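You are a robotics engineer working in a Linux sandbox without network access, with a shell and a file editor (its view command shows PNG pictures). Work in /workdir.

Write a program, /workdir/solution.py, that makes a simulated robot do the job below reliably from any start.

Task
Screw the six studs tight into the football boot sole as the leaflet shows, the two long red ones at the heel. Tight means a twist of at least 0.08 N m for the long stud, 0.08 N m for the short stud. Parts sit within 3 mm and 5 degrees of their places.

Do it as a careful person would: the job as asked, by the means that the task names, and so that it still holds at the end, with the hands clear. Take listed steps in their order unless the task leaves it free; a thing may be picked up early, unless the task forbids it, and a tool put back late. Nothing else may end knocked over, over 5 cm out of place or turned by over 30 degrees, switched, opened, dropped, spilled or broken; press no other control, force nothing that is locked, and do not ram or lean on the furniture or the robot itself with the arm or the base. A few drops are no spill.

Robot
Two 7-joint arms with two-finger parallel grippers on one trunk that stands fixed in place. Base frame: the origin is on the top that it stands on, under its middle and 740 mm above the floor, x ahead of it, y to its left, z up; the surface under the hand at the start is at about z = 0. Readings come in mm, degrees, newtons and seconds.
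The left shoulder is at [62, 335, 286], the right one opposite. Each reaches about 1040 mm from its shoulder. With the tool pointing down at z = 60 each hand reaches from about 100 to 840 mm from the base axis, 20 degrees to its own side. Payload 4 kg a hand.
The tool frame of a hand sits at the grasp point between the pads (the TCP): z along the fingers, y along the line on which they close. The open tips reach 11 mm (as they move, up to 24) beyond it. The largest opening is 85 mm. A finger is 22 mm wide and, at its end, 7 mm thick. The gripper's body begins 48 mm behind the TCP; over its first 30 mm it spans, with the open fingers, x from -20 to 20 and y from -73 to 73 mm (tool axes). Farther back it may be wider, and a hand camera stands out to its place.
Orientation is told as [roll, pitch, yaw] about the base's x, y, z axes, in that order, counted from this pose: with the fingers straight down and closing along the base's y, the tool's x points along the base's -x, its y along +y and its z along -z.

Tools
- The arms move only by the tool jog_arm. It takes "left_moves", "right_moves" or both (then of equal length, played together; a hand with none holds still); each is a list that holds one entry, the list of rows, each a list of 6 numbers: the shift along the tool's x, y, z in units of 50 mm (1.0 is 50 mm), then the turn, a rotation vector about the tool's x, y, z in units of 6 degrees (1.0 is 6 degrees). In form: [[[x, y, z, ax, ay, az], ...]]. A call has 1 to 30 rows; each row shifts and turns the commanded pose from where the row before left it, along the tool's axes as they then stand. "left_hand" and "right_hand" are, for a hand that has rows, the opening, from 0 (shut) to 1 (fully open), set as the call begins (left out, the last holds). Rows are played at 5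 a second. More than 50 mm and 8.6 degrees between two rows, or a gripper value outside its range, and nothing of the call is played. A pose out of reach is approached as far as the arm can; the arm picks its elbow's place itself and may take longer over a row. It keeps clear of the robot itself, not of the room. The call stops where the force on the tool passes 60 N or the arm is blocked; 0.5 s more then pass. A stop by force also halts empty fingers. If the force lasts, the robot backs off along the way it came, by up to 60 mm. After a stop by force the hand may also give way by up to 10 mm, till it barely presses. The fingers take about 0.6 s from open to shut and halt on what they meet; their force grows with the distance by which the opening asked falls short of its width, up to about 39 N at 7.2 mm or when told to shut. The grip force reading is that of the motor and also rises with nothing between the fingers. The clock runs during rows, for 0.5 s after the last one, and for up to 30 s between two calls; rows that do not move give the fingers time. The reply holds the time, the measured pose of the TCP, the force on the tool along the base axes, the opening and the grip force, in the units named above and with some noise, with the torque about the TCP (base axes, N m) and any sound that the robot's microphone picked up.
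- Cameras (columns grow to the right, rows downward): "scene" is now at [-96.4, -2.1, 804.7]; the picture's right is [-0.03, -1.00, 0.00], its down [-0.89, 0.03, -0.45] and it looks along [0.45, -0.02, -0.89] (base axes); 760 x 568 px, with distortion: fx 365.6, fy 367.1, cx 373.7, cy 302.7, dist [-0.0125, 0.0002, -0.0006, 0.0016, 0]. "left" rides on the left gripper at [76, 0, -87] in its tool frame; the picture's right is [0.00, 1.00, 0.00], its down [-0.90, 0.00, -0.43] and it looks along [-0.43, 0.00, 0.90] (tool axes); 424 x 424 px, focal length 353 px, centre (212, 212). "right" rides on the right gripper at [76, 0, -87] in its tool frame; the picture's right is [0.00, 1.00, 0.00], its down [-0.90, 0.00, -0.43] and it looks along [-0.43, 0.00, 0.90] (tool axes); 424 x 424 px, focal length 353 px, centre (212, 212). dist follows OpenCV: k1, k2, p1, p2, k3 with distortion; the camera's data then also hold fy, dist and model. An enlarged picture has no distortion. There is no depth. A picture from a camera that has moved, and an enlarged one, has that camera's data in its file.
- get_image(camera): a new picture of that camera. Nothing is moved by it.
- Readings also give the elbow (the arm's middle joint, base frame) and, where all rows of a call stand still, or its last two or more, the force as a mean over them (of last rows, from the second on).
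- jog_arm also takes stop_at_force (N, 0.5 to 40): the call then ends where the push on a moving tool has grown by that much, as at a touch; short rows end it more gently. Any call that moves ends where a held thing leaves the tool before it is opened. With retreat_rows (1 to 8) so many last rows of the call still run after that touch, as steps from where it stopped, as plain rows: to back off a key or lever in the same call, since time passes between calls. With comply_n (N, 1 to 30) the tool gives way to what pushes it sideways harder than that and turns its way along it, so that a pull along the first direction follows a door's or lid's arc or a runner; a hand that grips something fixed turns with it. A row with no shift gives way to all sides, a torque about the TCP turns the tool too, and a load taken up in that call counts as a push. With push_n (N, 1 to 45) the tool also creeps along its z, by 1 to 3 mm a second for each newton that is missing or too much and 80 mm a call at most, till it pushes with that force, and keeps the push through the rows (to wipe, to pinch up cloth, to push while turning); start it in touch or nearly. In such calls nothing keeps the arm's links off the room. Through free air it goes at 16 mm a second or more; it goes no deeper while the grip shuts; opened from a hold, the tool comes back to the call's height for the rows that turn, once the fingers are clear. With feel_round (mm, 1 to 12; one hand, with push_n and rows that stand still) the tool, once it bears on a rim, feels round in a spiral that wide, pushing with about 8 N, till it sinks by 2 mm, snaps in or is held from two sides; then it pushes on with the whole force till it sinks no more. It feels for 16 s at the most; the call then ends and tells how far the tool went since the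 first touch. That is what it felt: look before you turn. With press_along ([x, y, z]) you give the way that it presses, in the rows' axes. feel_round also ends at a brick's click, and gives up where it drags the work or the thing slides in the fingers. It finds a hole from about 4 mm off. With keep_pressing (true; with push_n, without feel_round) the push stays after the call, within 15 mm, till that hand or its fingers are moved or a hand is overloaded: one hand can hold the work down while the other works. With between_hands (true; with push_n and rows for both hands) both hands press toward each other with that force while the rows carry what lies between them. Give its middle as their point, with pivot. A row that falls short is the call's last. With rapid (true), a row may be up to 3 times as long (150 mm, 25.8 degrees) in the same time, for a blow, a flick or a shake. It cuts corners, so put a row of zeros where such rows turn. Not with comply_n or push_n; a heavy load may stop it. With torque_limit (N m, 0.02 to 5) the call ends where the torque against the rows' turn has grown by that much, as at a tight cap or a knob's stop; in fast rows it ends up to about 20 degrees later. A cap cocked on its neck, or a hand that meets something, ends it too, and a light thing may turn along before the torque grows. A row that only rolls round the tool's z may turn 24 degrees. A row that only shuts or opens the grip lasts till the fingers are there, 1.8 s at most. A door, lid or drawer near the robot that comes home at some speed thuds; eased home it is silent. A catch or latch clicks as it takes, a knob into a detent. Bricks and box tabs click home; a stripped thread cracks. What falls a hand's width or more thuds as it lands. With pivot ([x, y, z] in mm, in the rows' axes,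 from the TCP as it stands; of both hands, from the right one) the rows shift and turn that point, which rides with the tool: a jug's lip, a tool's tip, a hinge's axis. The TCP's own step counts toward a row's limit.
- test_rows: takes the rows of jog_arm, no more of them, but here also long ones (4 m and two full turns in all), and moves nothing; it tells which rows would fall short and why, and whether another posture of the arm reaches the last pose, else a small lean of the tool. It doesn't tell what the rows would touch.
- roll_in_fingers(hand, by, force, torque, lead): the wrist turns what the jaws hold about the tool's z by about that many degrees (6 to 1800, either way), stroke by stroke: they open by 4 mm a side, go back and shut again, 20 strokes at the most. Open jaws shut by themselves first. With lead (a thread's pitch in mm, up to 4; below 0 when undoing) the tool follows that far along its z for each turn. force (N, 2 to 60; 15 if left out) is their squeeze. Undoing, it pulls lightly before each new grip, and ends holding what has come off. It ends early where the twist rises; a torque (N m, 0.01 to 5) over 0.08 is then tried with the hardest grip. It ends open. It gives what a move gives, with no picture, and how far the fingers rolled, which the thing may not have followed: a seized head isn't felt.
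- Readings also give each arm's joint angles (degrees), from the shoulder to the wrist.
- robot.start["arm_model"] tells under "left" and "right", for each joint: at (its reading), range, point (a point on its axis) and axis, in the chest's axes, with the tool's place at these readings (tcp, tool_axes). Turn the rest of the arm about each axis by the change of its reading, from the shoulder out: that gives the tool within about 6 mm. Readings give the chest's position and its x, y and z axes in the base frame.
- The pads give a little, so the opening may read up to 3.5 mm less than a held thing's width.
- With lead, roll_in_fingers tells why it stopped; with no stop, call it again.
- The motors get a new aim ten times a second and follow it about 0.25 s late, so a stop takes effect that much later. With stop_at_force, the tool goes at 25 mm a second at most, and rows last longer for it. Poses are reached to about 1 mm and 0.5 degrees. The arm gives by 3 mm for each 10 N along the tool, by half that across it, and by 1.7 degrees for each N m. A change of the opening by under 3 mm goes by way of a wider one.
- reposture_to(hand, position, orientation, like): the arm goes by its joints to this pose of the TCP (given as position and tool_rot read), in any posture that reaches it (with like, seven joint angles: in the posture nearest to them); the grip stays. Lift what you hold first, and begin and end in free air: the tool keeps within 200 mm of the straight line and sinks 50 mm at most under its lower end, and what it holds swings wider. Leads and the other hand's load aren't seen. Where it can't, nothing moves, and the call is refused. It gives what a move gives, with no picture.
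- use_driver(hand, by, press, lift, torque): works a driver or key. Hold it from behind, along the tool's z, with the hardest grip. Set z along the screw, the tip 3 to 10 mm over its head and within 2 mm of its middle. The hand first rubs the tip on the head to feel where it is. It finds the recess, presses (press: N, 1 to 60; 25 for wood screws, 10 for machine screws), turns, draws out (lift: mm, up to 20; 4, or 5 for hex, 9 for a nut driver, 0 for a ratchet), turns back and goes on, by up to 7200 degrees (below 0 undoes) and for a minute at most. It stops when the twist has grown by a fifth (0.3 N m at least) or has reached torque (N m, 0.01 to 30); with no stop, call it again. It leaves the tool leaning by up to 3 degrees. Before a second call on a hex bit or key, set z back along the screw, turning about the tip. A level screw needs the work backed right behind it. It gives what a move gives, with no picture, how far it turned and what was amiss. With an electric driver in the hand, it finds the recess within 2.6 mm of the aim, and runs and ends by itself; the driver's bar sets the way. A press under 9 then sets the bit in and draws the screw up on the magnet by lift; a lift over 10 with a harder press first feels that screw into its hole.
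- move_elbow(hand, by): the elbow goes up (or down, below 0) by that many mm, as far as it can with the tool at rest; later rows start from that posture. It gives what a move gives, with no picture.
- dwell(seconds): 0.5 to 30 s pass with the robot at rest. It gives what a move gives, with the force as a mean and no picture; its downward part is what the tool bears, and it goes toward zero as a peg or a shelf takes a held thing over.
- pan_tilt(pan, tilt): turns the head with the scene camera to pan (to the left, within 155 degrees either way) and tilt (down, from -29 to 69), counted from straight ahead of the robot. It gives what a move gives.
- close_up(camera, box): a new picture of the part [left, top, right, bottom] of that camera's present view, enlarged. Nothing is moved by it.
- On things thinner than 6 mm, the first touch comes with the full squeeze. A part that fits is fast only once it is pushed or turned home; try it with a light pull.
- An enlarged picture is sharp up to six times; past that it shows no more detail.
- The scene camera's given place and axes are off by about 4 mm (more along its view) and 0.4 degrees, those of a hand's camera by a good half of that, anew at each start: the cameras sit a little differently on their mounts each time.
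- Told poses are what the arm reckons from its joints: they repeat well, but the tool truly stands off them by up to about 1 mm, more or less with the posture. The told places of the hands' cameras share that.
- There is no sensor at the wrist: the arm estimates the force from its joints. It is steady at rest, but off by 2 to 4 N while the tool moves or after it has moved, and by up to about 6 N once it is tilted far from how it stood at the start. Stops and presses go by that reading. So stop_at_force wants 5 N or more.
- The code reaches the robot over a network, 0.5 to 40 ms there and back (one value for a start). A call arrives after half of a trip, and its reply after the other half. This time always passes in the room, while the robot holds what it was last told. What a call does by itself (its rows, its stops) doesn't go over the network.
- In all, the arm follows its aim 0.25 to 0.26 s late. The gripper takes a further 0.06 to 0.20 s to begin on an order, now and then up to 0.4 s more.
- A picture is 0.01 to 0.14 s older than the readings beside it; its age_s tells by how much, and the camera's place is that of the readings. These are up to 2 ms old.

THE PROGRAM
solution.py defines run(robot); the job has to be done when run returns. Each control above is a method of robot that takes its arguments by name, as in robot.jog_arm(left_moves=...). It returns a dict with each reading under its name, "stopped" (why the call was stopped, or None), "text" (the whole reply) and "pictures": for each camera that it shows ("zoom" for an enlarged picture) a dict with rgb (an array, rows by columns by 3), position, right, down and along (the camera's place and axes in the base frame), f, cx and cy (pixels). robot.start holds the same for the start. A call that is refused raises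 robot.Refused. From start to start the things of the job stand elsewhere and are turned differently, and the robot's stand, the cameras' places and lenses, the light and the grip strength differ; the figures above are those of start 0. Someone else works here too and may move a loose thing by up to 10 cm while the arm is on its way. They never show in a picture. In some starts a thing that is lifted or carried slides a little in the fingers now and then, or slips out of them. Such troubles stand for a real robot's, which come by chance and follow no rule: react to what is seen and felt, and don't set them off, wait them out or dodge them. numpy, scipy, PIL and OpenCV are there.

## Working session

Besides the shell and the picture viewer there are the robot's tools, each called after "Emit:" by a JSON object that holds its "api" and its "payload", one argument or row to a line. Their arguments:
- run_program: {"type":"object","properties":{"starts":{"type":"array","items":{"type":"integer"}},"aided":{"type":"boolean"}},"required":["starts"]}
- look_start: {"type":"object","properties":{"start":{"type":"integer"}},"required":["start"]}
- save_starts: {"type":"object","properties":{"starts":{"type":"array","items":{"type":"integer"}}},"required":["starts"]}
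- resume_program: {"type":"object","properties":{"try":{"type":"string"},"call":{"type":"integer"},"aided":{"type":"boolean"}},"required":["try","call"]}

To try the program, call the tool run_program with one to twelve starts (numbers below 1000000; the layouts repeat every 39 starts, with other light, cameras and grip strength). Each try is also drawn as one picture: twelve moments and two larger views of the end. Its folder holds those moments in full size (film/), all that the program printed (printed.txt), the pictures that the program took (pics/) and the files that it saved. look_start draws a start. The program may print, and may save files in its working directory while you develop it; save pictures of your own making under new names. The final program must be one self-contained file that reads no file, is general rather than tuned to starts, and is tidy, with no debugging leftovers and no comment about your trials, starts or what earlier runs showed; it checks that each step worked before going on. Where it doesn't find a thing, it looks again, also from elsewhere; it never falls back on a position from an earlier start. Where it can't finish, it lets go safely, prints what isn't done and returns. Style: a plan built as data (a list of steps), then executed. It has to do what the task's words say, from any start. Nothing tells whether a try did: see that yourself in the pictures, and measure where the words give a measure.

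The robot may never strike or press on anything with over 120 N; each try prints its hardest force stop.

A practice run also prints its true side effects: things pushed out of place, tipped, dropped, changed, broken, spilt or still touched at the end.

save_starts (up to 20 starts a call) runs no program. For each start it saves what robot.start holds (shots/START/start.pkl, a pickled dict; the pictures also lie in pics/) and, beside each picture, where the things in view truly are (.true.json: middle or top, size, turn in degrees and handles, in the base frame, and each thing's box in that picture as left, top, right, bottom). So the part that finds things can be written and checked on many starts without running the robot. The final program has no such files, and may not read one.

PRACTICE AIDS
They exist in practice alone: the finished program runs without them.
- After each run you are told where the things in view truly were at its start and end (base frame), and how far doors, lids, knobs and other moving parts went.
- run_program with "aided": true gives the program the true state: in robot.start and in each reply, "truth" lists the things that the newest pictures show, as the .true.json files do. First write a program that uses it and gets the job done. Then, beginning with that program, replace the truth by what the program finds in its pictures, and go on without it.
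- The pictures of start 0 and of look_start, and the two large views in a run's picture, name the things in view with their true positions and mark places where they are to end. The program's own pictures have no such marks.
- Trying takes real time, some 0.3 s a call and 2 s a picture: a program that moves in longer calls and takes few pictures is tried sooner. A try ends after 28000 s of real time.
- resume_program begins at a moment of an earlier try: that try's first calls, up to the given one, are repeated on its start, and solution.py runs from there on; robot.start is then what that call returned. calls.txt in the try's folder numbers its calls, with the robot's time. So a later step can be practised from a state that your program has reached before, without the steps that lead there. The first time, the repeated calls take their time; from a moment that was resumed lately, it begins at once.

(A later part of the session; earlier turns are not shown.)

```bash
cd /workdir; wc -l src/*; cut -c1-210 runs/013_start0/log.txt | head -150
```

```text
  131 src/a_head.py
   57 src/b_arm.py
  118 src/c_shapes.py
  138 src/d_view.py
  110 src/e_room.py
  316 src/f_plan.py
  138 src/g_find.py
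  109 src/h_body.py
  353 src/i_job.py
 1470 total
    0.0 >> get_ready
    1.1    view 2 pads 0.86 [369.42  77.49 345.6 ] tilt 179.9 az -0 x 179.6 d [0.72 2.09 1.1 ] 0.0s
    1.1    camera left [ 0.71 -2.1   1.09]
    9.2    repo l [376.3 328.8 809.9] tilt 59.9 F [-0.8, 0.1, -5.6] w 85.3  dq 0 q [  0. -15.   0.  45.  -0.  90.   0.]
   11.1    jog_ l [376.1 328.8 809.9] tilt 59.9 F [-0.8, -0.1, -5.4] w 25.9  left joints allow a turn about the tool's z of: [190.0, -190.0]
   11.1    view 3 pads 0.85 [ 500.87 -359.06  296.59] tilt 179.9 az -0 x -180.0 d [2.37 2.84 0.59] 0.0s
   11.1    camera right [ 2.37 -2.84  0.58]
   19.4    repo r [ 376.1 -328.8  809.9] tilt 59.8 F [-1.4, 0.4, -4.0] w 85.3  dq 1 q [  1. -15.   0.  45.   1.  90.  -0.]
   21.3    jog_ r [ 376.3 -328.8  809.8] tilt 59.8 F [-1.9, 0.1, -4.4] w 26.5  right joints allow a turn about the tool's z of: [190.0, -190.0]
   21.3 >> survey
   22.3    view 5 sole 0.86 [309.48  60.76] 20.0
   22.3    view 6 sole 0.86 [309.5   60.82] 20.0
   22.3    view 5 boards [(0.86, array([327.05, 303.5 ]), np.float64(2.9))]
   22.3    view 6 boards [(0.82, array([ 312.59, -395.52]), np.float64(-1.5)), (0.87, array([326.8 , 303.52]), np.float64(3.0))]
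   22.3    view 7 boards [(0.76, array([ 312.64, -395.42]), np.float64(-1.5))]
   22.3    view 5 spots [('long', 253, 372, 19), ('short', 190, 211, 10), ('short', 376, 273, 19)]
   22.3    view 6 spots [('long', 354, -440, 19), ('short', 190, -281, 10), ('short', 190, 211, 10), ('short', 377, 273, 19)]
   22.3    view 7 spots [('long', 354, -440, 19), ('short', 191, -282, 10)]
   22.3 >> inspect
   26.3    repo l [533.9 -74.8 586.3] tilt 40.6 F [0.8, 1.4, -0.8] w 25.9  dq 1 q [ 34.  21.  -1.  42. -12.  78.  29.]
   29.3    repo l [ 226.  -420.2  216.6] tilt 30.1 F [0.3, 0.6, 0.9] w 25.9  dq 2 q [ 68.  56.  -2.  40. -24.  66.  58.]
   30.4    view 8 boards [(0.53, array([ 309.79, -403.46]), np.float64(-1.6))]
   30.4    view 8 spots [('short', 224, -461, 19), ('short', 54, -373, 10)]
   30.4 >> seat long heel
   30.4 >> inspect
   33.0    repo l [535.4 -73.8 587.8] tilt 40.9 F [-0.9, 0.4, -1.4] w 25.9  dq 0 q [ 34.  21.  -1.  42. -12.  78.  29.]
   36.0    repo l [376.7 328.7 809.6] tilt 60.1 F [-0.3, 0.2, -4.6] w 25.9  dq 0 q [  0. -15.   0.  45.   0.  90.  -0.]
   38.5    repo r [523.7  54.2 531. ] tilt 43.2 F [0.3, 0.2, -2.6] w 26.5  dq 4 q [ 30.  13.  -4.  66. -15.  60.  30.]
   40.8    repo r [268.3 286.5 147.3] tilt 29.9 F [0.3, 0.5, -0.2] w 26.5  dq 2 q [ 64.  40.   2.  87. -36.  33.  64.]
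   41.8    view 9 boards [(0.66, array([322.84, 299.11]), np.float64(3.0))]
   41.8    view 9 spots [('long', 250, 365, 19), ('short', 106, 323, 10)]
   41.8    view 10 long 0.76 [250.55 368.75  15.08] tilt 0.1 az -142 x 20.8 d  0.4s
   41.8    loose [250.51 368.87  14.5 ] tilt 0.0 az 38 x 20.8
   41.8    direct 1.5 heel 2 0.7s
   41.8    planned right 1.0 [-4.26  0.   28.77] slant 15.0 spin 30.0
   41.8 >> pick
   46.4    repo r [252.7 366.6 131.4] tilt 15.2 F [-0.4, 0.5, -1.1] w 26.5  dq 2 q [ 69.  65.   2.  31. -17.  80.  75.]
   49.7    jog_ r [253.5 366.7  71.1] tilt 14.8 F [-1.8, 0.0, -0.2] w 26.5  right joints allow a turn about the tool's z of: [260.0, -110.0]
   49.7    view 11 long 0.76 [249.39 368.47  15.31] tilt 0.1 az 154 x 20.3 d [-1.12 -0.4   0.81] 0.0s
   50.9    jog_ r [252.8 366.8  72. ] tilt 15.2 F [-1.4, 1.0, -0.6] w 26.5  right joints allow a turn about the tool's z of: [260.0, -110.0]
   52.6    jog_ r [251.6 366.1  51.5] tilt 14.8 F [0.5, 0.5, 0.0] w 26.5  right joints allow a turn about the tool's z of: [260.0, -110.0]
   53.9    jog_ r [251.7 365.9  44. ] tilt 14.8 F [-0.8, 0.0, -0.3] w 26.5  right joints allow a turn about the tool's z of: [260.0, -110.0]
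   55.4    jog_ r [252.1 366.2  43.9] tilt 15.0 F [-0.8, -0.2, -0.8] w 14.9  right joints allow a turn about the tool's z of: [260.0, -110.0]
   56.9    jog_ r [251.9 366.4  86.7] tilt 15.1 F [0.9, -0.1, -1.5] w 14.9  right joints allow a turn about the tool's z of: [260.0, -110.0]
   56.9    view 12 long 0.63 [249.2  368.68  58.31] tilt 0.3 az 86 x 20.7 d [-0.03  0.09  0.6 ] 0.1s
   56.9    load [-3.98  0.1  28.33] slant 15.3 side 0.2
   56.9 >> set_in heel 2
   58.5    jog_ r [252.5 366.2 131.9] tilt 15.1 F [-1.1, 1.1, -1.3] w 14.9  right joints allow a turn about the tool's z of: [260.0, -110.0]
   62.5    repo r [212.7  44.9 134. ] tilt 15.1 F [-2.9, 2.2, -0.7] w 14.9  dq 5 q [ 56.  32.  -5. 101. -11.  58. 136.]
   64.0    jog_ r [212.5  45.1 118.4] tilt 15.6 F [-1.1, 0.2, 0.9] w 14.9  right joints allow a turn about the tool's z of: [360.0, -110.0]
   64.0    view 13 long 0.67 [208.61  44.53  89.46] tilt 0.5 az 18 x 70.4 d [-0.14 -0.04 -0.59] 0.1s
   64.0    load [-4.    0.09 28.93] slant 15.1 side 0.2
   64.0    view 14 socket 0.80 [204.68  40.    56.74] tilt 0.0 az -118 x 0.0 d [-4.25 -4.67 -1.26] 0.0s
   65.2    jog_ r [207.8  40.4 121.9] tilt 15.1 F [-0.5, -0.3, 0.4] w 14.9  right joints allow a turn about the tool's z of: [360.0, -120.0]
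   66.9    jog_ r [207.9  40.4 102.2] tilt 15.1 F [-1.2, -0.5, -0.3] w 14.9  right joints allow a turn about the tool's z of: [360.0, -110.0]
   68.4    jog_ r [208.5  41.   94.2] tilt 15.2 F [-1.6, 0.1, 1.0] w 14.9  right joints allow a turn about the tool's z of: [360.0, -110.0]
   71.5    jog_ r [208.   39.1  92.1] tilt 15.3 F [-1.5, 3.3, 2.4] w 14.9  right joints allow a turn about the tool's z of: [340.0, -140.0]
   73.0    jog_ r [207.9  38.2  91.1] tilt 15.3 F [-1.1, 0.4, -1.7] w 25.7  right joints allow a turn about the tool's z of: [340.0, -140.0]
   74.3    jog_ r [208.2  38.4 119.5] tilt 15.3 F [0.1, 1.2, 1.0] w 25.7  right joints allow a turn about the tool's z of: [330.0, -150.0]
   74.3    view 15 long 0.82 [204.44  40.87  63.45] tilt 0.1 az -27 x 35.3 d [-0.07  0.89  2.95] 0.1s
   74.3 >> tighten long heel
   75.6    jog_ r [207.9  37.8 131.7] tilt 15.3 F [0.3, 0.3, -1.7] w 25.7  right joints allow a turn about the tool's z of: [330.0, -150.0]
   77.5    repo r [204.8  40.9 133.5] tilt 0.1 F [-0.8, -0.8, -0.6] w 25.7  dq 1 q [ 69.  25.   1. 110.  -1.  44. 112.]
   79.0    jog_ r [204.1  40.8 118.5] tilt 0.2 F [-1.1, 1.0, -0.2] w 25.7  right joints allow a turn about the tool's z of: [260.0, -130.0]
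   79.0    view 16 long 0.79 [204.39  40.31  62.86] tilt 0.5 az 3 x 35.4 d [-0.05 -0.56  2.36] 0.1s
   80.2    jog_ r [204.1  41.4 130. ] tilt 0.2 F [-1.4, 0.1, 0.7] w 25.7  right joints allow a turn about the tool's z of: [270.0, -130.0]
   82.2    repo r [204.1  41.  133.6] tilt 0.1 F [-0.5, 0.2, 0.1] w 25.7  dq 0 q [ 69.  25.   0. 110.  -0.  45.  87.]
   83.7    jog_ r [204.3  39.4 119.5] tilt 0.1 F [0.3, -0.2, 0.4] w 25.7  right joints allow a turn about the tool's z of: [260.0, -150.0]
   84.8    jog_ r [204.5  41.  118.7] tilt 0.1 F [0.7, -0.5, -0.7] w 25.7  right joints allow a turn about the tool's z of: [260.0, -150.0]
   86.5    jog_ r [204.8  39.9  99.5] tilt 0.4 F [-0.9, 0.3, -1.1] w 25.7  right joints allow a turn about the tool's z of: [250.0, -150.0]
   88.0    jog_ r [203.8  40.3  90.6] tilt 0.4 F [-0.7, -1.1, -0.6] w 25.7  right joints allow a turn about the tool's z of: [240.0, -150.0]
  150.0    roll r [205.5  40.6  89.1] tilt 0.5 F [-1.1, 0.6, -1.3] w 22.4  fingers rolled: 940.0 strokes: 6
  151.3    jog_ r [205.4  40.6  89.1] tilt 0.5 F [-0.9, 0.6, -1.5] w 25.7  right joints allow a turn about the tool's z of: [90.0, -360.0]
  152.6    jog_ r [205.   39.9 117.5] tilt 0.5 F [-0.2, -0.7, -1.6] w 25.7  right joints allow a turn about the tool's z of: [90.0, -360.0]
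  153.7    jog_ r [205.2  40.2 129.5] tilt 0.5 F [-1.2, 0.2, -1.7] w 25.7  right joints allow a turn about the tool's z of: [90.0, -360.0]
  156.8    repo r [182.1  55.6 146.2] tilt 3.8 F [-0.6, -0.9, -0.2] w 25.7  dq 2 q [ 81.  24.  15. 110. -13.  46. -70.]
  165.2    repo r [204.1  40.1 134.2] tilt 0.1 F [-1.2, -0.2, -1.0] w 25.7  dq 2 q [ 67.  25.  -2. 111.   1.  44.  86.]
  166.7    jog_ r [204.5  40.5 118.5] tilt 0.1 F [-1.1, 0.8, -1.0] w 25.7  right joints allow a turn about the tool's z of: [260.0, -150.0]
  166.7    view 17 long 0.76 [204.32  40.85  60.9 ] tilt 0.4 az -17 x 54.9 d [-0.07  0.54  0.4 ] 0.1s
  167.9    jog_ r [204.4  40.3 129.9] tilt 0.1 F [-1.0, 0.7, -2.8] w 25.7  right joints allow a turn about the tool's z of: [270.0, -150.0]
  169.7    repo r [204.4  41.2 132.3] tilt 0.1 F [-0.8, 1.6, -0.3] w 25.7  dq 0 q [ 69.  25.   0. 111.  -0.  44. 107.]
  171.2    jog_ r [204.3  40.5 117.1] tilt 0.1 F [0.2, 0.4, -0.5] w 25.7  right joints allow a turn about the tool's z of: [260.0, -130.0]
  172.3    jog_ r [204.3  40.6 117.2] tilt 0.1 F [0.4, 0.5, -0.6] w 25.7  right joints allow a turn about the tool's z of: [260.0, -130.0]
  174.0    jog_ r [204.5  41.2  96.4] tilt 0.4 F [-0.8, 1.2, 1.0] w 25.7  right joints allow a turn about the tool's z of: [240.0, -130.0]
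  175.3    jog_ r [204.6  40.8  89. ] tilt 0.5 F [-1.0, -0.3, -0.3] w 25.7  right joints allow a turn about the tool's z of: [240.0, -130.0]
  237.4    roll r [205.3  40.1  86.9] tilt 0.3 F [-0.7, 1.3, -1.3] w 22.4  fingers rolled: 940.0 strokes: 6
  238.7    jog_ r [205.3  40.1  86.8] tilt 0.3 F [-0.4, 1.4, -1.2] w 25.7  right joints allow a turn about the tool's z of: [110.0, -350.0]
  240.0    jog_ r [205.6  39.8 115.5] tilt 0.3 F [-1.4, 0.0, 0.6] w 25.7  right joints allow a turn about the tool's z of: [110.0, -350.0]
  241.1    jog_ r [205.9  39.6 129.4] tilt 0.4 F [-0.4, -0.9, -1.3] w 25.7  right joints allow a turn about the tool's z of: [110.0, -350.0]
  252.2    repo r [204.1  40.8 131.8] tilt 0.1 F [-1.9, -0.4, -0.5] w 25.7  dq 0 q [ 69.  25.   0. 111.   0.  44. 106.]
  253.7    jog_ r [204.3  41.2 117.1] tilt 0.1 F [-1.1, -0.6, 0.2] w 25.7  right joints allow a turn about the tool's z of: [260.0, -130.0]
  253.7    view 18 long 0.75 [204.32  40.45  58.76] tilt 0.3 az -28 x 14.8 d [-0.   -0.4  -1.74] 0.1s
  254.9    jog_ r [204.1  40.6 129.6] tilt 0.1 F [-1.3, 1.3, -0.7] w 25.7  right joints allow a turn about the tool's z of: [270.0, -130.0]
  256.5    repo r [204.3  40.4 129.3] tilt 0.2 F [-1.1, 0.0, 0.1] w 25.7  dq 3 q [ 67.  25.  -3. 111.   2.  44. 125.]
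  258.0    jog_ r [203.9  40.6 115.5] tilt 0.3 F [-1.7, 0.4, -0.7] w 25.7  right joints allow a turn about the tool's z of: [270.0, -110.0]
  259.1    jog_ r [204.8  40.7 115.4] tilt 0.2 F [-2.1, 0.4, -0.5] w 25.7  right joints allow a turn about the tool's z of: [270.0, -110.0]
  260.9    jog_ r [204.4  39.6  93.8] tilt 0.2 F [-2.3, -0.1, 0.7] w 25.7  right joints allow a turn about the tool's z of: [250.0, -110.0]
  262.2    jog_ r [204.   40.6  87.6] tilt 0.3 F [-2.6, 0.8, 1.0] w 25.7  right joints allow a turn about the tool's z of: [250.0, -110.0]
  288.9    roll r [205.3  40.   86.9] tilt 0.1 F [-0.7, 1.0, -1.1] w 22.4 the twist at the wrist rose to the torque asked for fingers rolled: 243.0 strokes: 4 stopped: the twist at the wrist rose to the torque 
  290.2    jog_ r [205.3  40.   86.9] tilt 0.1 F [-0.3, 1.2, -1.0] w 25.7  right joints allow a turn about the tool's z of: [240.0, -180.0]
  291.5    jog_ r [205.  40. 115.] tilt 0.1 F [-2.8, -0.4, -0.5] w 25.7  right joints allow a turn about the tool's z of: [260.0, -180.0]
  292.6    jog_ r [205.9  39.5 129.8] tilt 0.1 F [-2.4, -0.4, -1.8] w 25.7  right joints allow a turn about the tool's z of: [270.0, -180.0]
  296.5    repo r [204.3  40.7 129.2] tilt 0.1 F [-1.8, 0.4, -1.1] w 25.7  dq 2 q [ 67.  25.  -2. 111.   1.  44. 125.]
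  298.0    jog_ r [204.6  40.4 115.5] tilt 0.2 F [0.3, -1.6, 0.6] w 25.7  right joints allow a turn about the tool's z of: [270.0, -110.0]
  298.0    view 19 long 0.74 [204.26  39.89  58.11] tilt 0.2 az -20 x 11.0 d [-0.06 -0.56 -2.39] 0.1s
  298.0 >> seat long heel
  298.0 >> inspect
  299.2    jog_ r [204.2  40.3 129.5] tilt 0.2 F [-1.2, 0.3, -1.3] w 25.7  right joints allow a turn about the tool's z of: [280.0, -110.0]
  303.1    repo r [478.1 -46.7 474.7] tilt 30.0 F [-0.3, 0.6, -2.7] w 25.7  dq 5 q [37.  5.  3. 78. -0. 67. 63.]
  306.9    repo r [ 376.2 -328.3  809.9] tilt 60.0 F [-0.7, 0.3, -5.9] w 25.7  dq 0 q [  0. -15.  -0.  45.   0.  90.  -0.]
  309.9    repo l [579.8 -40.1 553.8] tilt 44.8 F [0.1, 1.6, -2.1] w 25.9  dq 1 q [32. 16. -1. 58. -7. 61. 13.]
  312.0    repo l [ 338.  -354.3  147.4] tilt 30.1 F [0.1, 1.3, 0.6] w 25.9  dq 1 q [ 64.  48.  -1.  71. -14.  33.  25.]
  313.0    view 20 boards [(0.6, array([ 310.41, -402.37]), np.float64(-1.6))]
  313.0    view 20 spots [('long', 353, -449, 19), ('short', 222, -461, 19)]
  313.0    view 21 long 0.75 [ 352.53 -439.46   19.17] tilt 98.0 az -88 x 15.0 d  0.4s
  313.0    loose [ 352.55 -439.61   18.58] tilt 98.0 az -88 x 15.0
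  313.0    direct 4.8 heel 1 0.2s
  313.0    planned right 2.1 [-14.29   0.    25.47] slant 80.0 spin 60.0
  313.0 >> pick
  316.7    repo l [581.  -39.5 552.8] tilt 44.7 F [-1.5, 1.3, -2.7] w 25.9  dq 0 q [32. 16.  0. 58. -7. 61. 13.]
  318.9    repo l [375.7 329.  809.7] tilt 60.0 F [0.7, 1.2, -4.4] w 25.9  dq 1 q [  1. -15.   0.  45.   0.  90.   0.]
  321.2    repo r [ 520.9 -438.4  450.4] tilt 25.3 F [-0.4, 0.4, -0.3] w 25.7  dq 7 q [-13.   4.   7.  81. -10.  71. -18.]
  323.5    repo r [ 352.6 -461.   131.4] tilt 18.1 F [0.2, -1.0, -0.6] w 25.7  dq 0 q [-38.  24.   0. 116. -18.  52. -38.]
  327.0    jog_ r [ 352.9 -461.    66.5] tilt 18.0 F [0.4, 0.1, -0.3] w 25.7  right joints allow a turn about the tool's z of: [190.0, -300.0]
  327.0    view 22 long 0.81 [ 351.97 -439.64   18.45] tilt 98.5 az -88 x 16.2 d [-0.58 -0.03 -0.13] 0.0s
  328.1    jog_ r [ 353.  -461.1   66.5] tilt 18.0 F [0.4, 1.0, -0.7] w 25.7  right joints allow a turn about the tool's z of: [190.0, -300.0]
  329.9    jog_ r [ 352.1 -462.    46.3] tilt 18.0 F [-0.6, -2.3, -0.5] w 25.7  right joints allow a turn about the tool's z of: [190.0, -300.0]
  331.4    jog_ r [ 353.1 -461.2   37.7] tilt 18.0 F [-0.8, -2.0, -0.7] w 25.7  right joints allow a turn about the tool's z of: [190.0, -300.0]
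  332.9    jog_ r [ 352.9 -461.2   39.7] tilt 18.0 F [-1.5, -1.8, 2.3] w 15.1  right joints allow a turn about the tool's z of: [190.0, -300.0]
  334.4    jog_ r [ 352.3 -461.    81.1] tilt 18.0 F [-0.3, 0.9, -1.5] w 15.1  right joints allow a turn about the tool's z of: [190.0, -310.0]
  334.4    view 23 long 0.73 [ 350.58 -438.59   59.39] tilt 97.9 az -87 x 10.8 d [-0.84  0.95 -0.55] 0.1s
  334.4    load [-14.65   1.07  27.58] slant 80.0 side -1.0
  334.4 >> set_in heel 1
  336.2    jog_ r [ 352.5 -460.7  131.7] tilt 18.0 F [-0.1, 0.3, -1.0] w 15.1  right joints allow a turn about the tool's z of: [200.0, -310.0]
  337.9    repo r [ 451.1 -527.6  165.3] tilt 16.0 F [-1.7, 0.9, -0.1] w 15.1  dq 2 q [-37.  24.   1. 107. -22.  46. -35.]
  341.5    repo r [ 633.9 -516.7  153.3] tilt 38.1 F [-2.4, -0.4, -2.5] w 15.1  dq 7 q [-19.  31.  -1. 111.  26.  -0. -21.]
  345.8    repo r [576.8 -97.1 152.6] tilt 54.8 F [2.3, 1.4, -3.0] w 14.9  dq 2 q [ -2.  39.  -3. 114.  86. -46. -19.]
  348.8    repo r [237.6 -12.8 145. ] tilt 79.9 F [-0.4, 2.1, -3.4] w 14.9  dq 1 q [ 18.  59.  -1. 104. 129. -90. -15.]
  351.1    jog_ r [237.7 -13.3 110. ] tilt 79.9 F [-0.6, 2.4, -3.4] w 14.9  right joints allow a turn about the tool's z of: [180.0, -230.0]
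  351.1    view 24 long 0.72 [217.62   0.96  90.85] tilt 0.8 az 81 x -167.2 d [-0.34 -0.39  0.15] 0.1s
  351.1    load [-14.5    0.55  27.61] slant 80.2 side -0.3
  351.1    view 25 socket 0.00 [218.09   1.83  58.  ] tilt 0.0 az 0 x 0.0 d [0. 0. 0.] 0.0s
  351.1 !! the socket 'heel 1' is not where it was
  351.1 >> recover
  352.5    jog_ l [376.4 328.2 808.7] tilt 60.1 F [0.3, 0.4, -3.1] w 25.9  left joints allow a turn about the tool's z of: [190.0, -190.0]
  354.1    jog_ r [238.5 -13.4 145.2] tilt 79.9 F [1.7, 2.6, -3.8] w 14.9  right joints allow a turn about the tool's z of: [170.0, -240.0]
  357.7    repo r [ 343.8 -419.7  148.2] tilt 30.0 F [0.0, 1.5, -2.2] w 14.9  dq 2 q [-46.  19.   2. 129. 140. -49. -41.]
  357.7 >> survey
  358.7    view 27 sole 0.84 [309.27  60.8 ] 20.0
  358.7    view 28 sole 0.84 [309.32  60.8 ] 20.0
```

```bash
cd /workdir && ls && wc -l src/*.py dev/*.py && cat src/a_head.py src/b_arm.py src/c_shapes.py
```

```text
build.sh
dev
pics
runs
shots
solution.py
src
start0
  131 src/a_head.py
   57 src/b_arm.py
  118 src/c_shapes.py
  138 src/d_view.py
  110 src/e_room.py
  316 src/f_plan.py
  138 src/g_find.py
  109 src/h_body.py
  353 src/i_job.py
   51 dev/base.py
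   45 dev/exp.py
   87 dev/fit0.py
   67 dev/kin0.py
   16 dev/lib.py
   11 dev/mont.py
   18 dev/top.py
   67 dev/trace.py
   23 dev/world.py
 1855 total
"""Screw six studs into a football boot sole: red ones at the heel, then the middle pair, then the toe pair.

Lengths are in mm, joint angles in degrees, poses are 4 x 4 matrices in the base frame.
A stud's frame lies at the middle of its flange's underside, with z towards the dome and x towards a corner.
"""
import itertools
import warnings
from dataclasses import dataclass, field

import cv2
import numpy as np
from scipy.sparse.csgraph import dijkstra
from scipy.spatial.transform import Rotation

HANDS = ("left", "right")
UP = np.array([0.0, 0.0, 1.0])

# The parts.
FLANGE_RADIUS, FLANGE_TOP = 9.5, 2.05
FLAT_RADIUS, CORNER_RADIUS = 7.4, 8.545
HEX_TOP = {"long": 16.0, "short": 11.05}
LYING_TILT = {"long": 98.0, "short": 102.0}
DOME_HEIGHT = 3.0
THREAD_LENGTH, THREAD_RADIUS, THREAD_PITCH = 5.5, 2.5, 0.8
SOLE_HEIGHT, SOCKET_HEIGHT = 56.5, 58.0
SOLE_OUTLINE = [(136, 12), (132, 26), (119, 38), (100, 46.5), (80, 50.5), (62, 50), (44, 44), (0, 24), (-18, 21),
                (-36, 22.5), (-80, 32), (-100, 33), (-114, 31), (-126, 25), (-133, 15), (-136.5, 0), (-134, -14),
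                (-126, -25), (-112, -33), (-90, -36), (-30, -36), (35, -48.5), (55, -50), (72, -48), (88, -43),
                (110, -29), (125, -15), (134, -2)]
SOCKETS = {"heel 1": (-100.0, -21.3), "heel 2": (-100.0, 19.2), "middle 1": (35.0, -32.0), "middle 2": (35.0, 23.6),
           "toe 1": (87.8, -26.0), "toe 2": (87.8, 33.3)}
BOARD_HALF, BOARD_HEIGHT = (90.0, 100.0), 9.0
HOLDERS, HOLDER_HALF, HOLDER_HEIGHT = [(40.0, 0.0), (-39.5, 50.0), (-39.5, -50.0)], 20.0, 21.0
TABLE_SIZE = (800.0, 1200.0)
LEAFLET_HALF, LEAFLET_LEAN, LEAFLET_HEIGHT = 210.0, 150.0, 265.0

# The hand, in its tool frame.
FULL_OPENING = 85.3
PAD_HALF_WIDTH, PAD_LENGTH, PAD_THICKNESS = 11.0, 37.5, 8.0
CAMERA_PLACE = np.array([75.6, 0.0, -86.7])
CAMERA_SIZE = (424, 424)
CAMERA_AXES = np.array([[0.0, 1.0, 0.0], [-0.9025, 0.0, -0.4307], [-0.4307, 0.0, 0.9025]])
FINGERS_DOWN = np.diag([-1.0, 1.0, -1.0])

# The way of working.
PARKED = np.array([0.0, -15.0, 0.0, 45.0, 0.0, 90.0, 0.0])
WORK_OPENING = 26.0      # clears the flange by 3.5 mm a side
HOVER = 28.0             # the hand takes its last look from this far above its goal
TRAVEL_HEIGHT = 90.0     # on its way the hand stays above everything that lies on the table
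CATCH_TURN = 35.0        # enough for the thread to take hold before the fingers open
ROLL_STROKE = 125.0      # how far the wrist swings in roll_in_fingers
TORQUE = 0.15            # N m; the task asks for at least 0.08


class Trouble(Exception):
    """A step did not work out; the job looks again and makes a new plan."""


# ---------------------------------------------------------------- geometry

def unit(v):
    v = np.asarray(v, float)
    return v / np.maximum(np.linalg.norm(v, axis=-1, keepdims=True), 1e-9)


def turn(axis, degrees):
    """Rotation matrices about the x (0), y (1) or z (2) axis."""
    angle = np.radians(degrees)
    i, j = (axis + 1) % 3, (axis + 2) % 3
    matrix = np.zeros(np.shape(angle) + (3, 3))
    matrix[..., axis, axis] = 1
    matrix[..., i, i] = matrix[..., j, j] = np.cos(angle)
    matrix[..., j, i] = np.sin(angle)
    matrix[..., i, j] = -matrix[..., j, i]
    return matrix


def frame(position=(0, 0, 0), rotation=np.eye(3)):
    position = np.asarray(position, float)
    pose = np.zeros(np.broadcast_shapes(position.shape[:-1], rotation.shape[:-2]) + (4, 4))
    pose[..., :3, :3], pose[..., :3, 3], pose[..., 3, 3] = rotation, position, 1
    return pose


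def flat_poses(xs, ys, yaws=(0,), z=0.0):
    """Level poses for all combinations of the values."""
    x, y, yaw = (grid.ravel() for grid in np.meshgrid(xs, ys, yaws))
    return frame(np.column_stack([x, y, np.full(len(x), z)]), turn(2, yaw))


def shifted(pose, shift):
    return frame(pose[..., :3, 3] + shift, pose[..., :3, :3])


def swung(pose, pivot, rotation):
    """The pose after a rotation about a point."""
    return frame(pivot, rotation) @ shifted(pose, -pivot)


def onto(a, b):
    """The shortest rotation that takes direction a to direction b."""
    return Rotation.from_rotvec(unit(np.cross(a, b)) * angle_between(a, b), degrees=True).as_matrix()


def inverse(pose):
    back = np.swapaxes(pose[..., :3, :3], -1, -2)
    return frame(-(back @ pose[..., :3, 3:])[..., 0], back)


def carry(pose, points):
    """Points of a pose's frame, in the frame that the pose is given in."""
    return np.asarray(points) @ np.swapaxes(pose[..., :3, :3], -1, -2) + pose[..., None, :3, 3]


def angle_between(a, b):
    return np.degrees(np.arccos(np.clip(np.sum(unit(a) * unit(b), axis=-1), -1, 1)))


def heading(v):
    return np.degrees(np.arctan2(v[..., 1], v[..., 0]))


def distance(a, b):
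    return np.linalg.norm(np.asarray(a) - b, axis=-1)


def fingertip(opening):
    """How far the fingertips reach beyond the TCP; the linkage swings them forward as they shut."""
    return np.sqrt(57.5 ** 2 - (opening / 2 - 5.7) ** 2) - 33.0


# ---------------------------------------------------------------- arm kinematics

class Arm:
    """The joints of one arm: they turn about z and y by turns when the arm stands straight up."""

    def __init__(self, model, chest):
        rotation, offset, points, axes = np.eye(3), np.zeros(3), [], []
        for reading, point, axis in zip(model["at"], np.array(model["point"]), np.array(model["axis"])):
            points.append(rotation @ point + offset)
            axes.append(rotation @ axis)
            back = Rotation.from_rotvec(-reading * unit(axis), degrees=True).as_matrix()
            offset, rotation = offset + rotation @ (point - back @ point), rotation @ back
        points = np.array(points + [rotation @ model["tcp"] + offset]) + chest
        self.foot, self.links = points[0], np.diff(points, axis=0)
        self.signs = np.sign(np.sum(axes, axis=1))
        self.tool_axes = np.round(rotation @ np.array(model["tool_axes"]).T)
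        self.limits = np.array(model["range"])

    def chain(self, joints):
        """The places of the seven joints, and the tool's pose."""
        angles = np.asarray(joints) * self.signs
        rotation, place, places = np.eye(3), self.foot + 0 * angles[..., :3], []
        for i, link in enumerate(self.links):
            places.append(place)
            rotation = rotation @ turn(1 if i % 2 else 2, angles[..., i])
            place = place + rotation @ link
        return np.stack(places, -2), frame(place, rotation @ self.tool_axes)

    def solve(self, tool, third, bend):
        """Joints for a tool pose, given the third joint and the sign of the sixth; NaN where out of reach."""
        links = self.links
        upper, fore = links[1:3, 2].sum(), links[3:5, 2].sum()
        shoulder_step, elbow_step = links[:2, 1].sum(), links[2:5, 1].sum()
        last = tool[..., :3, :3] @ self.tool_axes.T
        wrist = tool[..., :3, 3] - last @ links[5:].sum(0) - self.foot - UP * links[0, 2]
        a3 = third * self.signs[2] + 0 * wrist[..., 0]
        cos_part, sin_part = 2 * upper * fore, 2 * shoulder_step * fore * np.sin(np.radians(a3))
        rest = (np.sum(wrist ** 2, -1) - upper ** 2 - fore ** 2 - elbow_step ** 2 - shoulder_step ** 2
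                - 2 * shoulder_step * elbow_step * np.cos(np.radians(a3)))
        with np.errstate(invalid="ignore"):
            a4 = np.degrees(np.arctan2(sin_part, cos_part) + np.arccos(rest / np.hypot(cos_part, sin_part)))
            bent = turn(1, a4) @ [0, elbow_step, fore] + UP * upper
            span = (turn(2, a3) @ bent[..., None])[..., 0] + [0, shoulder_step, 0]
            a2 = np.degrees(np.arccos(wrist[..., 2] / np.hypot(span[..., 0], span[..., 2]))
                            - np.arctan2(span[..., 0], span[..., 2]))
            a1 = heading(wrist) - heading((turn(1, a2) @ span[..., None])[..., 0])
            left = np.swapaxes(turn(2, a1) @ turn(1, a2) @ turn(2, a3) @ turn(1, a4), -1, -2) @ last
            a5 = np.degrees(np.arctan2(bend * left[..., 1, 2], bend * left[..., 0, 2]))
            a6 = bend * np.degrees(np.arccos(left[..., 2, 2].clip(-1, 1)))
            a7 = np.degrees(np.arctan2(bend * left[..., 2, 1], -bend * left[..., 2, 0]))
            return (np.stack([a1, a2, a3, a4, a5, a6, a7], -1) * self.signs + 180) % 360 - 180

    def slack(self, joints):
        """Each joint's way to its nearer limit."""
        return np.minimum(joints - self.limits[:, 0], self.limits[:, 1] - joints)


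# ---------------------------------------------------------------- edge models of the parts

def ring(radius, z, count):
    """Edge points (place and direction) along a circle."""
    c, s, _ = turn(2, np.arange(count) * 360 / count)[:, :, 0].T
    return np.column_stack([radius * c, radius * s, np.full(count, z), -s, c, 0 * c])


def line(start, end, count):
    start, end = np.array(start, float), np.array(end, float)
    share = (np.arange(count)[:, None] + 0.5) / count
    return np.hstack([start + share * (end - start), np.tile(unit(end - start), (count, 1))])


def outline(corners, step):
    """Edge points round a closed polygon."""
    return np.vstack([line(a, b, int(distance(a, b) / step) + 1) for a, b in zip(corners, np.roll(corners, -1, 0))])


def rectangle(middle, half, z, step):
    return outline([[*(np.multiply(half, signs) + middle), z] for signs in ((1, 1), (-1, 1), (-1, -1), (1, -1))], step)


def prism(radius_below, radius_above, bottom, top, sides):
    """A convex solid as rows of planes: normal . point <= offset."""
    slope = (radius_below - radius_above) / (top - bottom)
    c, s, _ = turn(2, (np.arange(sides) + 0.5) * 360 / sides)[:, :, 0].T
    walls = np.column_stack([c, s, np.full(sides, slope), np.full(sides, radius_below + slope * bottom)])
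    return np.vstack([walls / np.hypot(1, slope), [0, 0, 1, top], [0, 0, -1, -bottom]])


def block(low, high):
    return np.column_stack([np.vstack([np.eye(3), -np.eye(3)]), np.r_[high, -np.array(low, float)]])


def placed(pose, solid):
    normals = solid[:, :3] @ pose[:3, :3].T
    return np.column_stack([normals, solid[:, 3] + normals @ pose[:3, 3]])


def hidden(points, eye, solids):
    """Which points lie behind one of the solids, seen from the eye."""
    result = np.zeros(len(points), bool)
    for solid in solids:
        rate = (eye - points) @ solid[:, :3].T + 1e-9
        share = (solid[:, 3] - 0.12 - points @ solid[:, :3].T) / rate
        result |= np.where(rate < 0, share, 0).max(1).clip(0) < np.where(rate > 0, share, 1).min(1).clip(None, 1)
    return result


@dataclass
class Shape:
    edges: np.ndarray
    solids: list = field(default_factory=list)

    def seen(self, pose, eye, blockers=()):
        """The edge points that show from the eye, in the shape's own frame."""
        solids = [placed(pose, solid) for solid in self.solids] + list(blockers)
        return self.edges[~hidden(carry(pose, self.edges[:, :3]), eye, solids)]


def stud_shape(top):
    corners = CORNER_RADIUS * turn(2, np.arange(7) * 60)[:, :2, 0]
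    edges = [ring(FLANGE_RADIUS, 0, 48), ring(FLANGE_RADIUS, 1.25, 48), ring(7.25, top, 24), ring(6.2, top + 2.2, 30),
             ring(THREAD_RADIUS, 1 - THREAD_LENGTH, 12)]
    for a, b in zip(corners, corners[1:]):
        edges += [line([*a, FLANGE_TOP], [*a, top], int(top / 1.5)), line([*a, top], [*b, top], 6),
                  line([*a, FLANGE_TOP], [*b, FLANGE_TOP], 6)]
    solids = [prism(FLANGE_RADIUS, FLANGE_RADIUS, 0, 1.25, 24), prism(FLANGE_RADIUS, 8.3, 1.25, FLANGE_TOP, 24),
              prism(FLAT_RADIUS, FLAT_RADIUS, 1.25, top, 6), prism(7.25, 6.2, top, top + 2.2, 24),
              prism(6.2, 2.5, top + 2.2, top + DOME_HEIGHT, 24),
              prism(THREAD_RADIUS, THREAD_RADIUS, 1 - THREAD_LENGTH, 0, 12)]
    return Shape(np.vstack(edges), solids)


def socket_shape():
    edges = [ring(10.85, 0, 48), ring(10.85, -1.45, 48), ring(5.0, 0, 36), ring(3.8, 0, 24)]
    return Shape(np.vstack(edges), [prism(10.85, 10.85, -3, 0, 24)])


def board_shape():
    edges = [rectangle((0, 0), BOARD_HALF, BOARD_HEIGHT, 12)]
    return Shape(np.vstack(edges + [rectangle(place, HOLDER_HALF, HOLDER_HEIGHT, 7) for place in HOLDERS]))


def sole_shape():
    rings = [ring(10.85, SOCKET_HEIGHT, 10) + [x, y, 0, 0, 0, 0] for x, y in SOCKETS.values()]
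    return Shape(np.vstack(rings + [outline([(x, y, SOLE_HEIGHT) for x, y in SOLE_OUTLINE], 10)]))


def leaflet_shape():
    foot, top = (0, LEAFLET_HALF, 0), (LEAFLET_LEAN, LEAFLET_HALF, LEAFLET_HEIGHT)
    return Shape(outline(np.array([foot, top, top, foot]) * [[1, 1, 1], [1, 1, 1], [1, -1, 1], [1, -1, 1]], 15))


def open_pads_shape():
    """The outline of the open pads as their own camera sees it."""
    edges = []
    for side in (-1, 1):
        inner, outer, tip = side * FULL_OPENING / 2, side * (FULL_OPENING / 2 + 8.4), fingertip(FULL_OPENING)
        edges += [line([9.7, inner, tip], [9.7, outer, tip], 8), line([9.7, inner, tip], [-9.7, inner, tip], 12),
                  line([-9.7, inner, tip], [-9.7, inner, tip - 30], 12),
                  line([9.7, outer, tip], [9.7, outer, tip - 20], 10)]
    return Shape(np.vstack(edges))


def pad_solids(tool, opening):
    tip, inner = fingertip(opening) + 0.3, opening / 2 - 0.3
    return [placed(tool, block([-PAD_HALF_WIDTH - 0.3, low, tip - 90], [PAD_HALF_WIDTH + 0.3, low + 14, tip]))
            for low in (inner, -inner - 14)]


STUD_SHAPES = {kind: stud_shape(top) for kind, top in HEX_TOP.items()}
SOCKET_SHAPE, PADS_SHAPE = socket_shape(), open_pads_shape()
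BOARD_SHAPE, SOLE_SHAPE, LEAFLET_SHAPE = board_shape(), sole_shape(), leaflet_shape()
TABLE_SHAPE = Shape(rectangle(-np.array(TABLE_SIZE) / 2, np.array(TABLE_SIZE) / 2, 0, 25))
```

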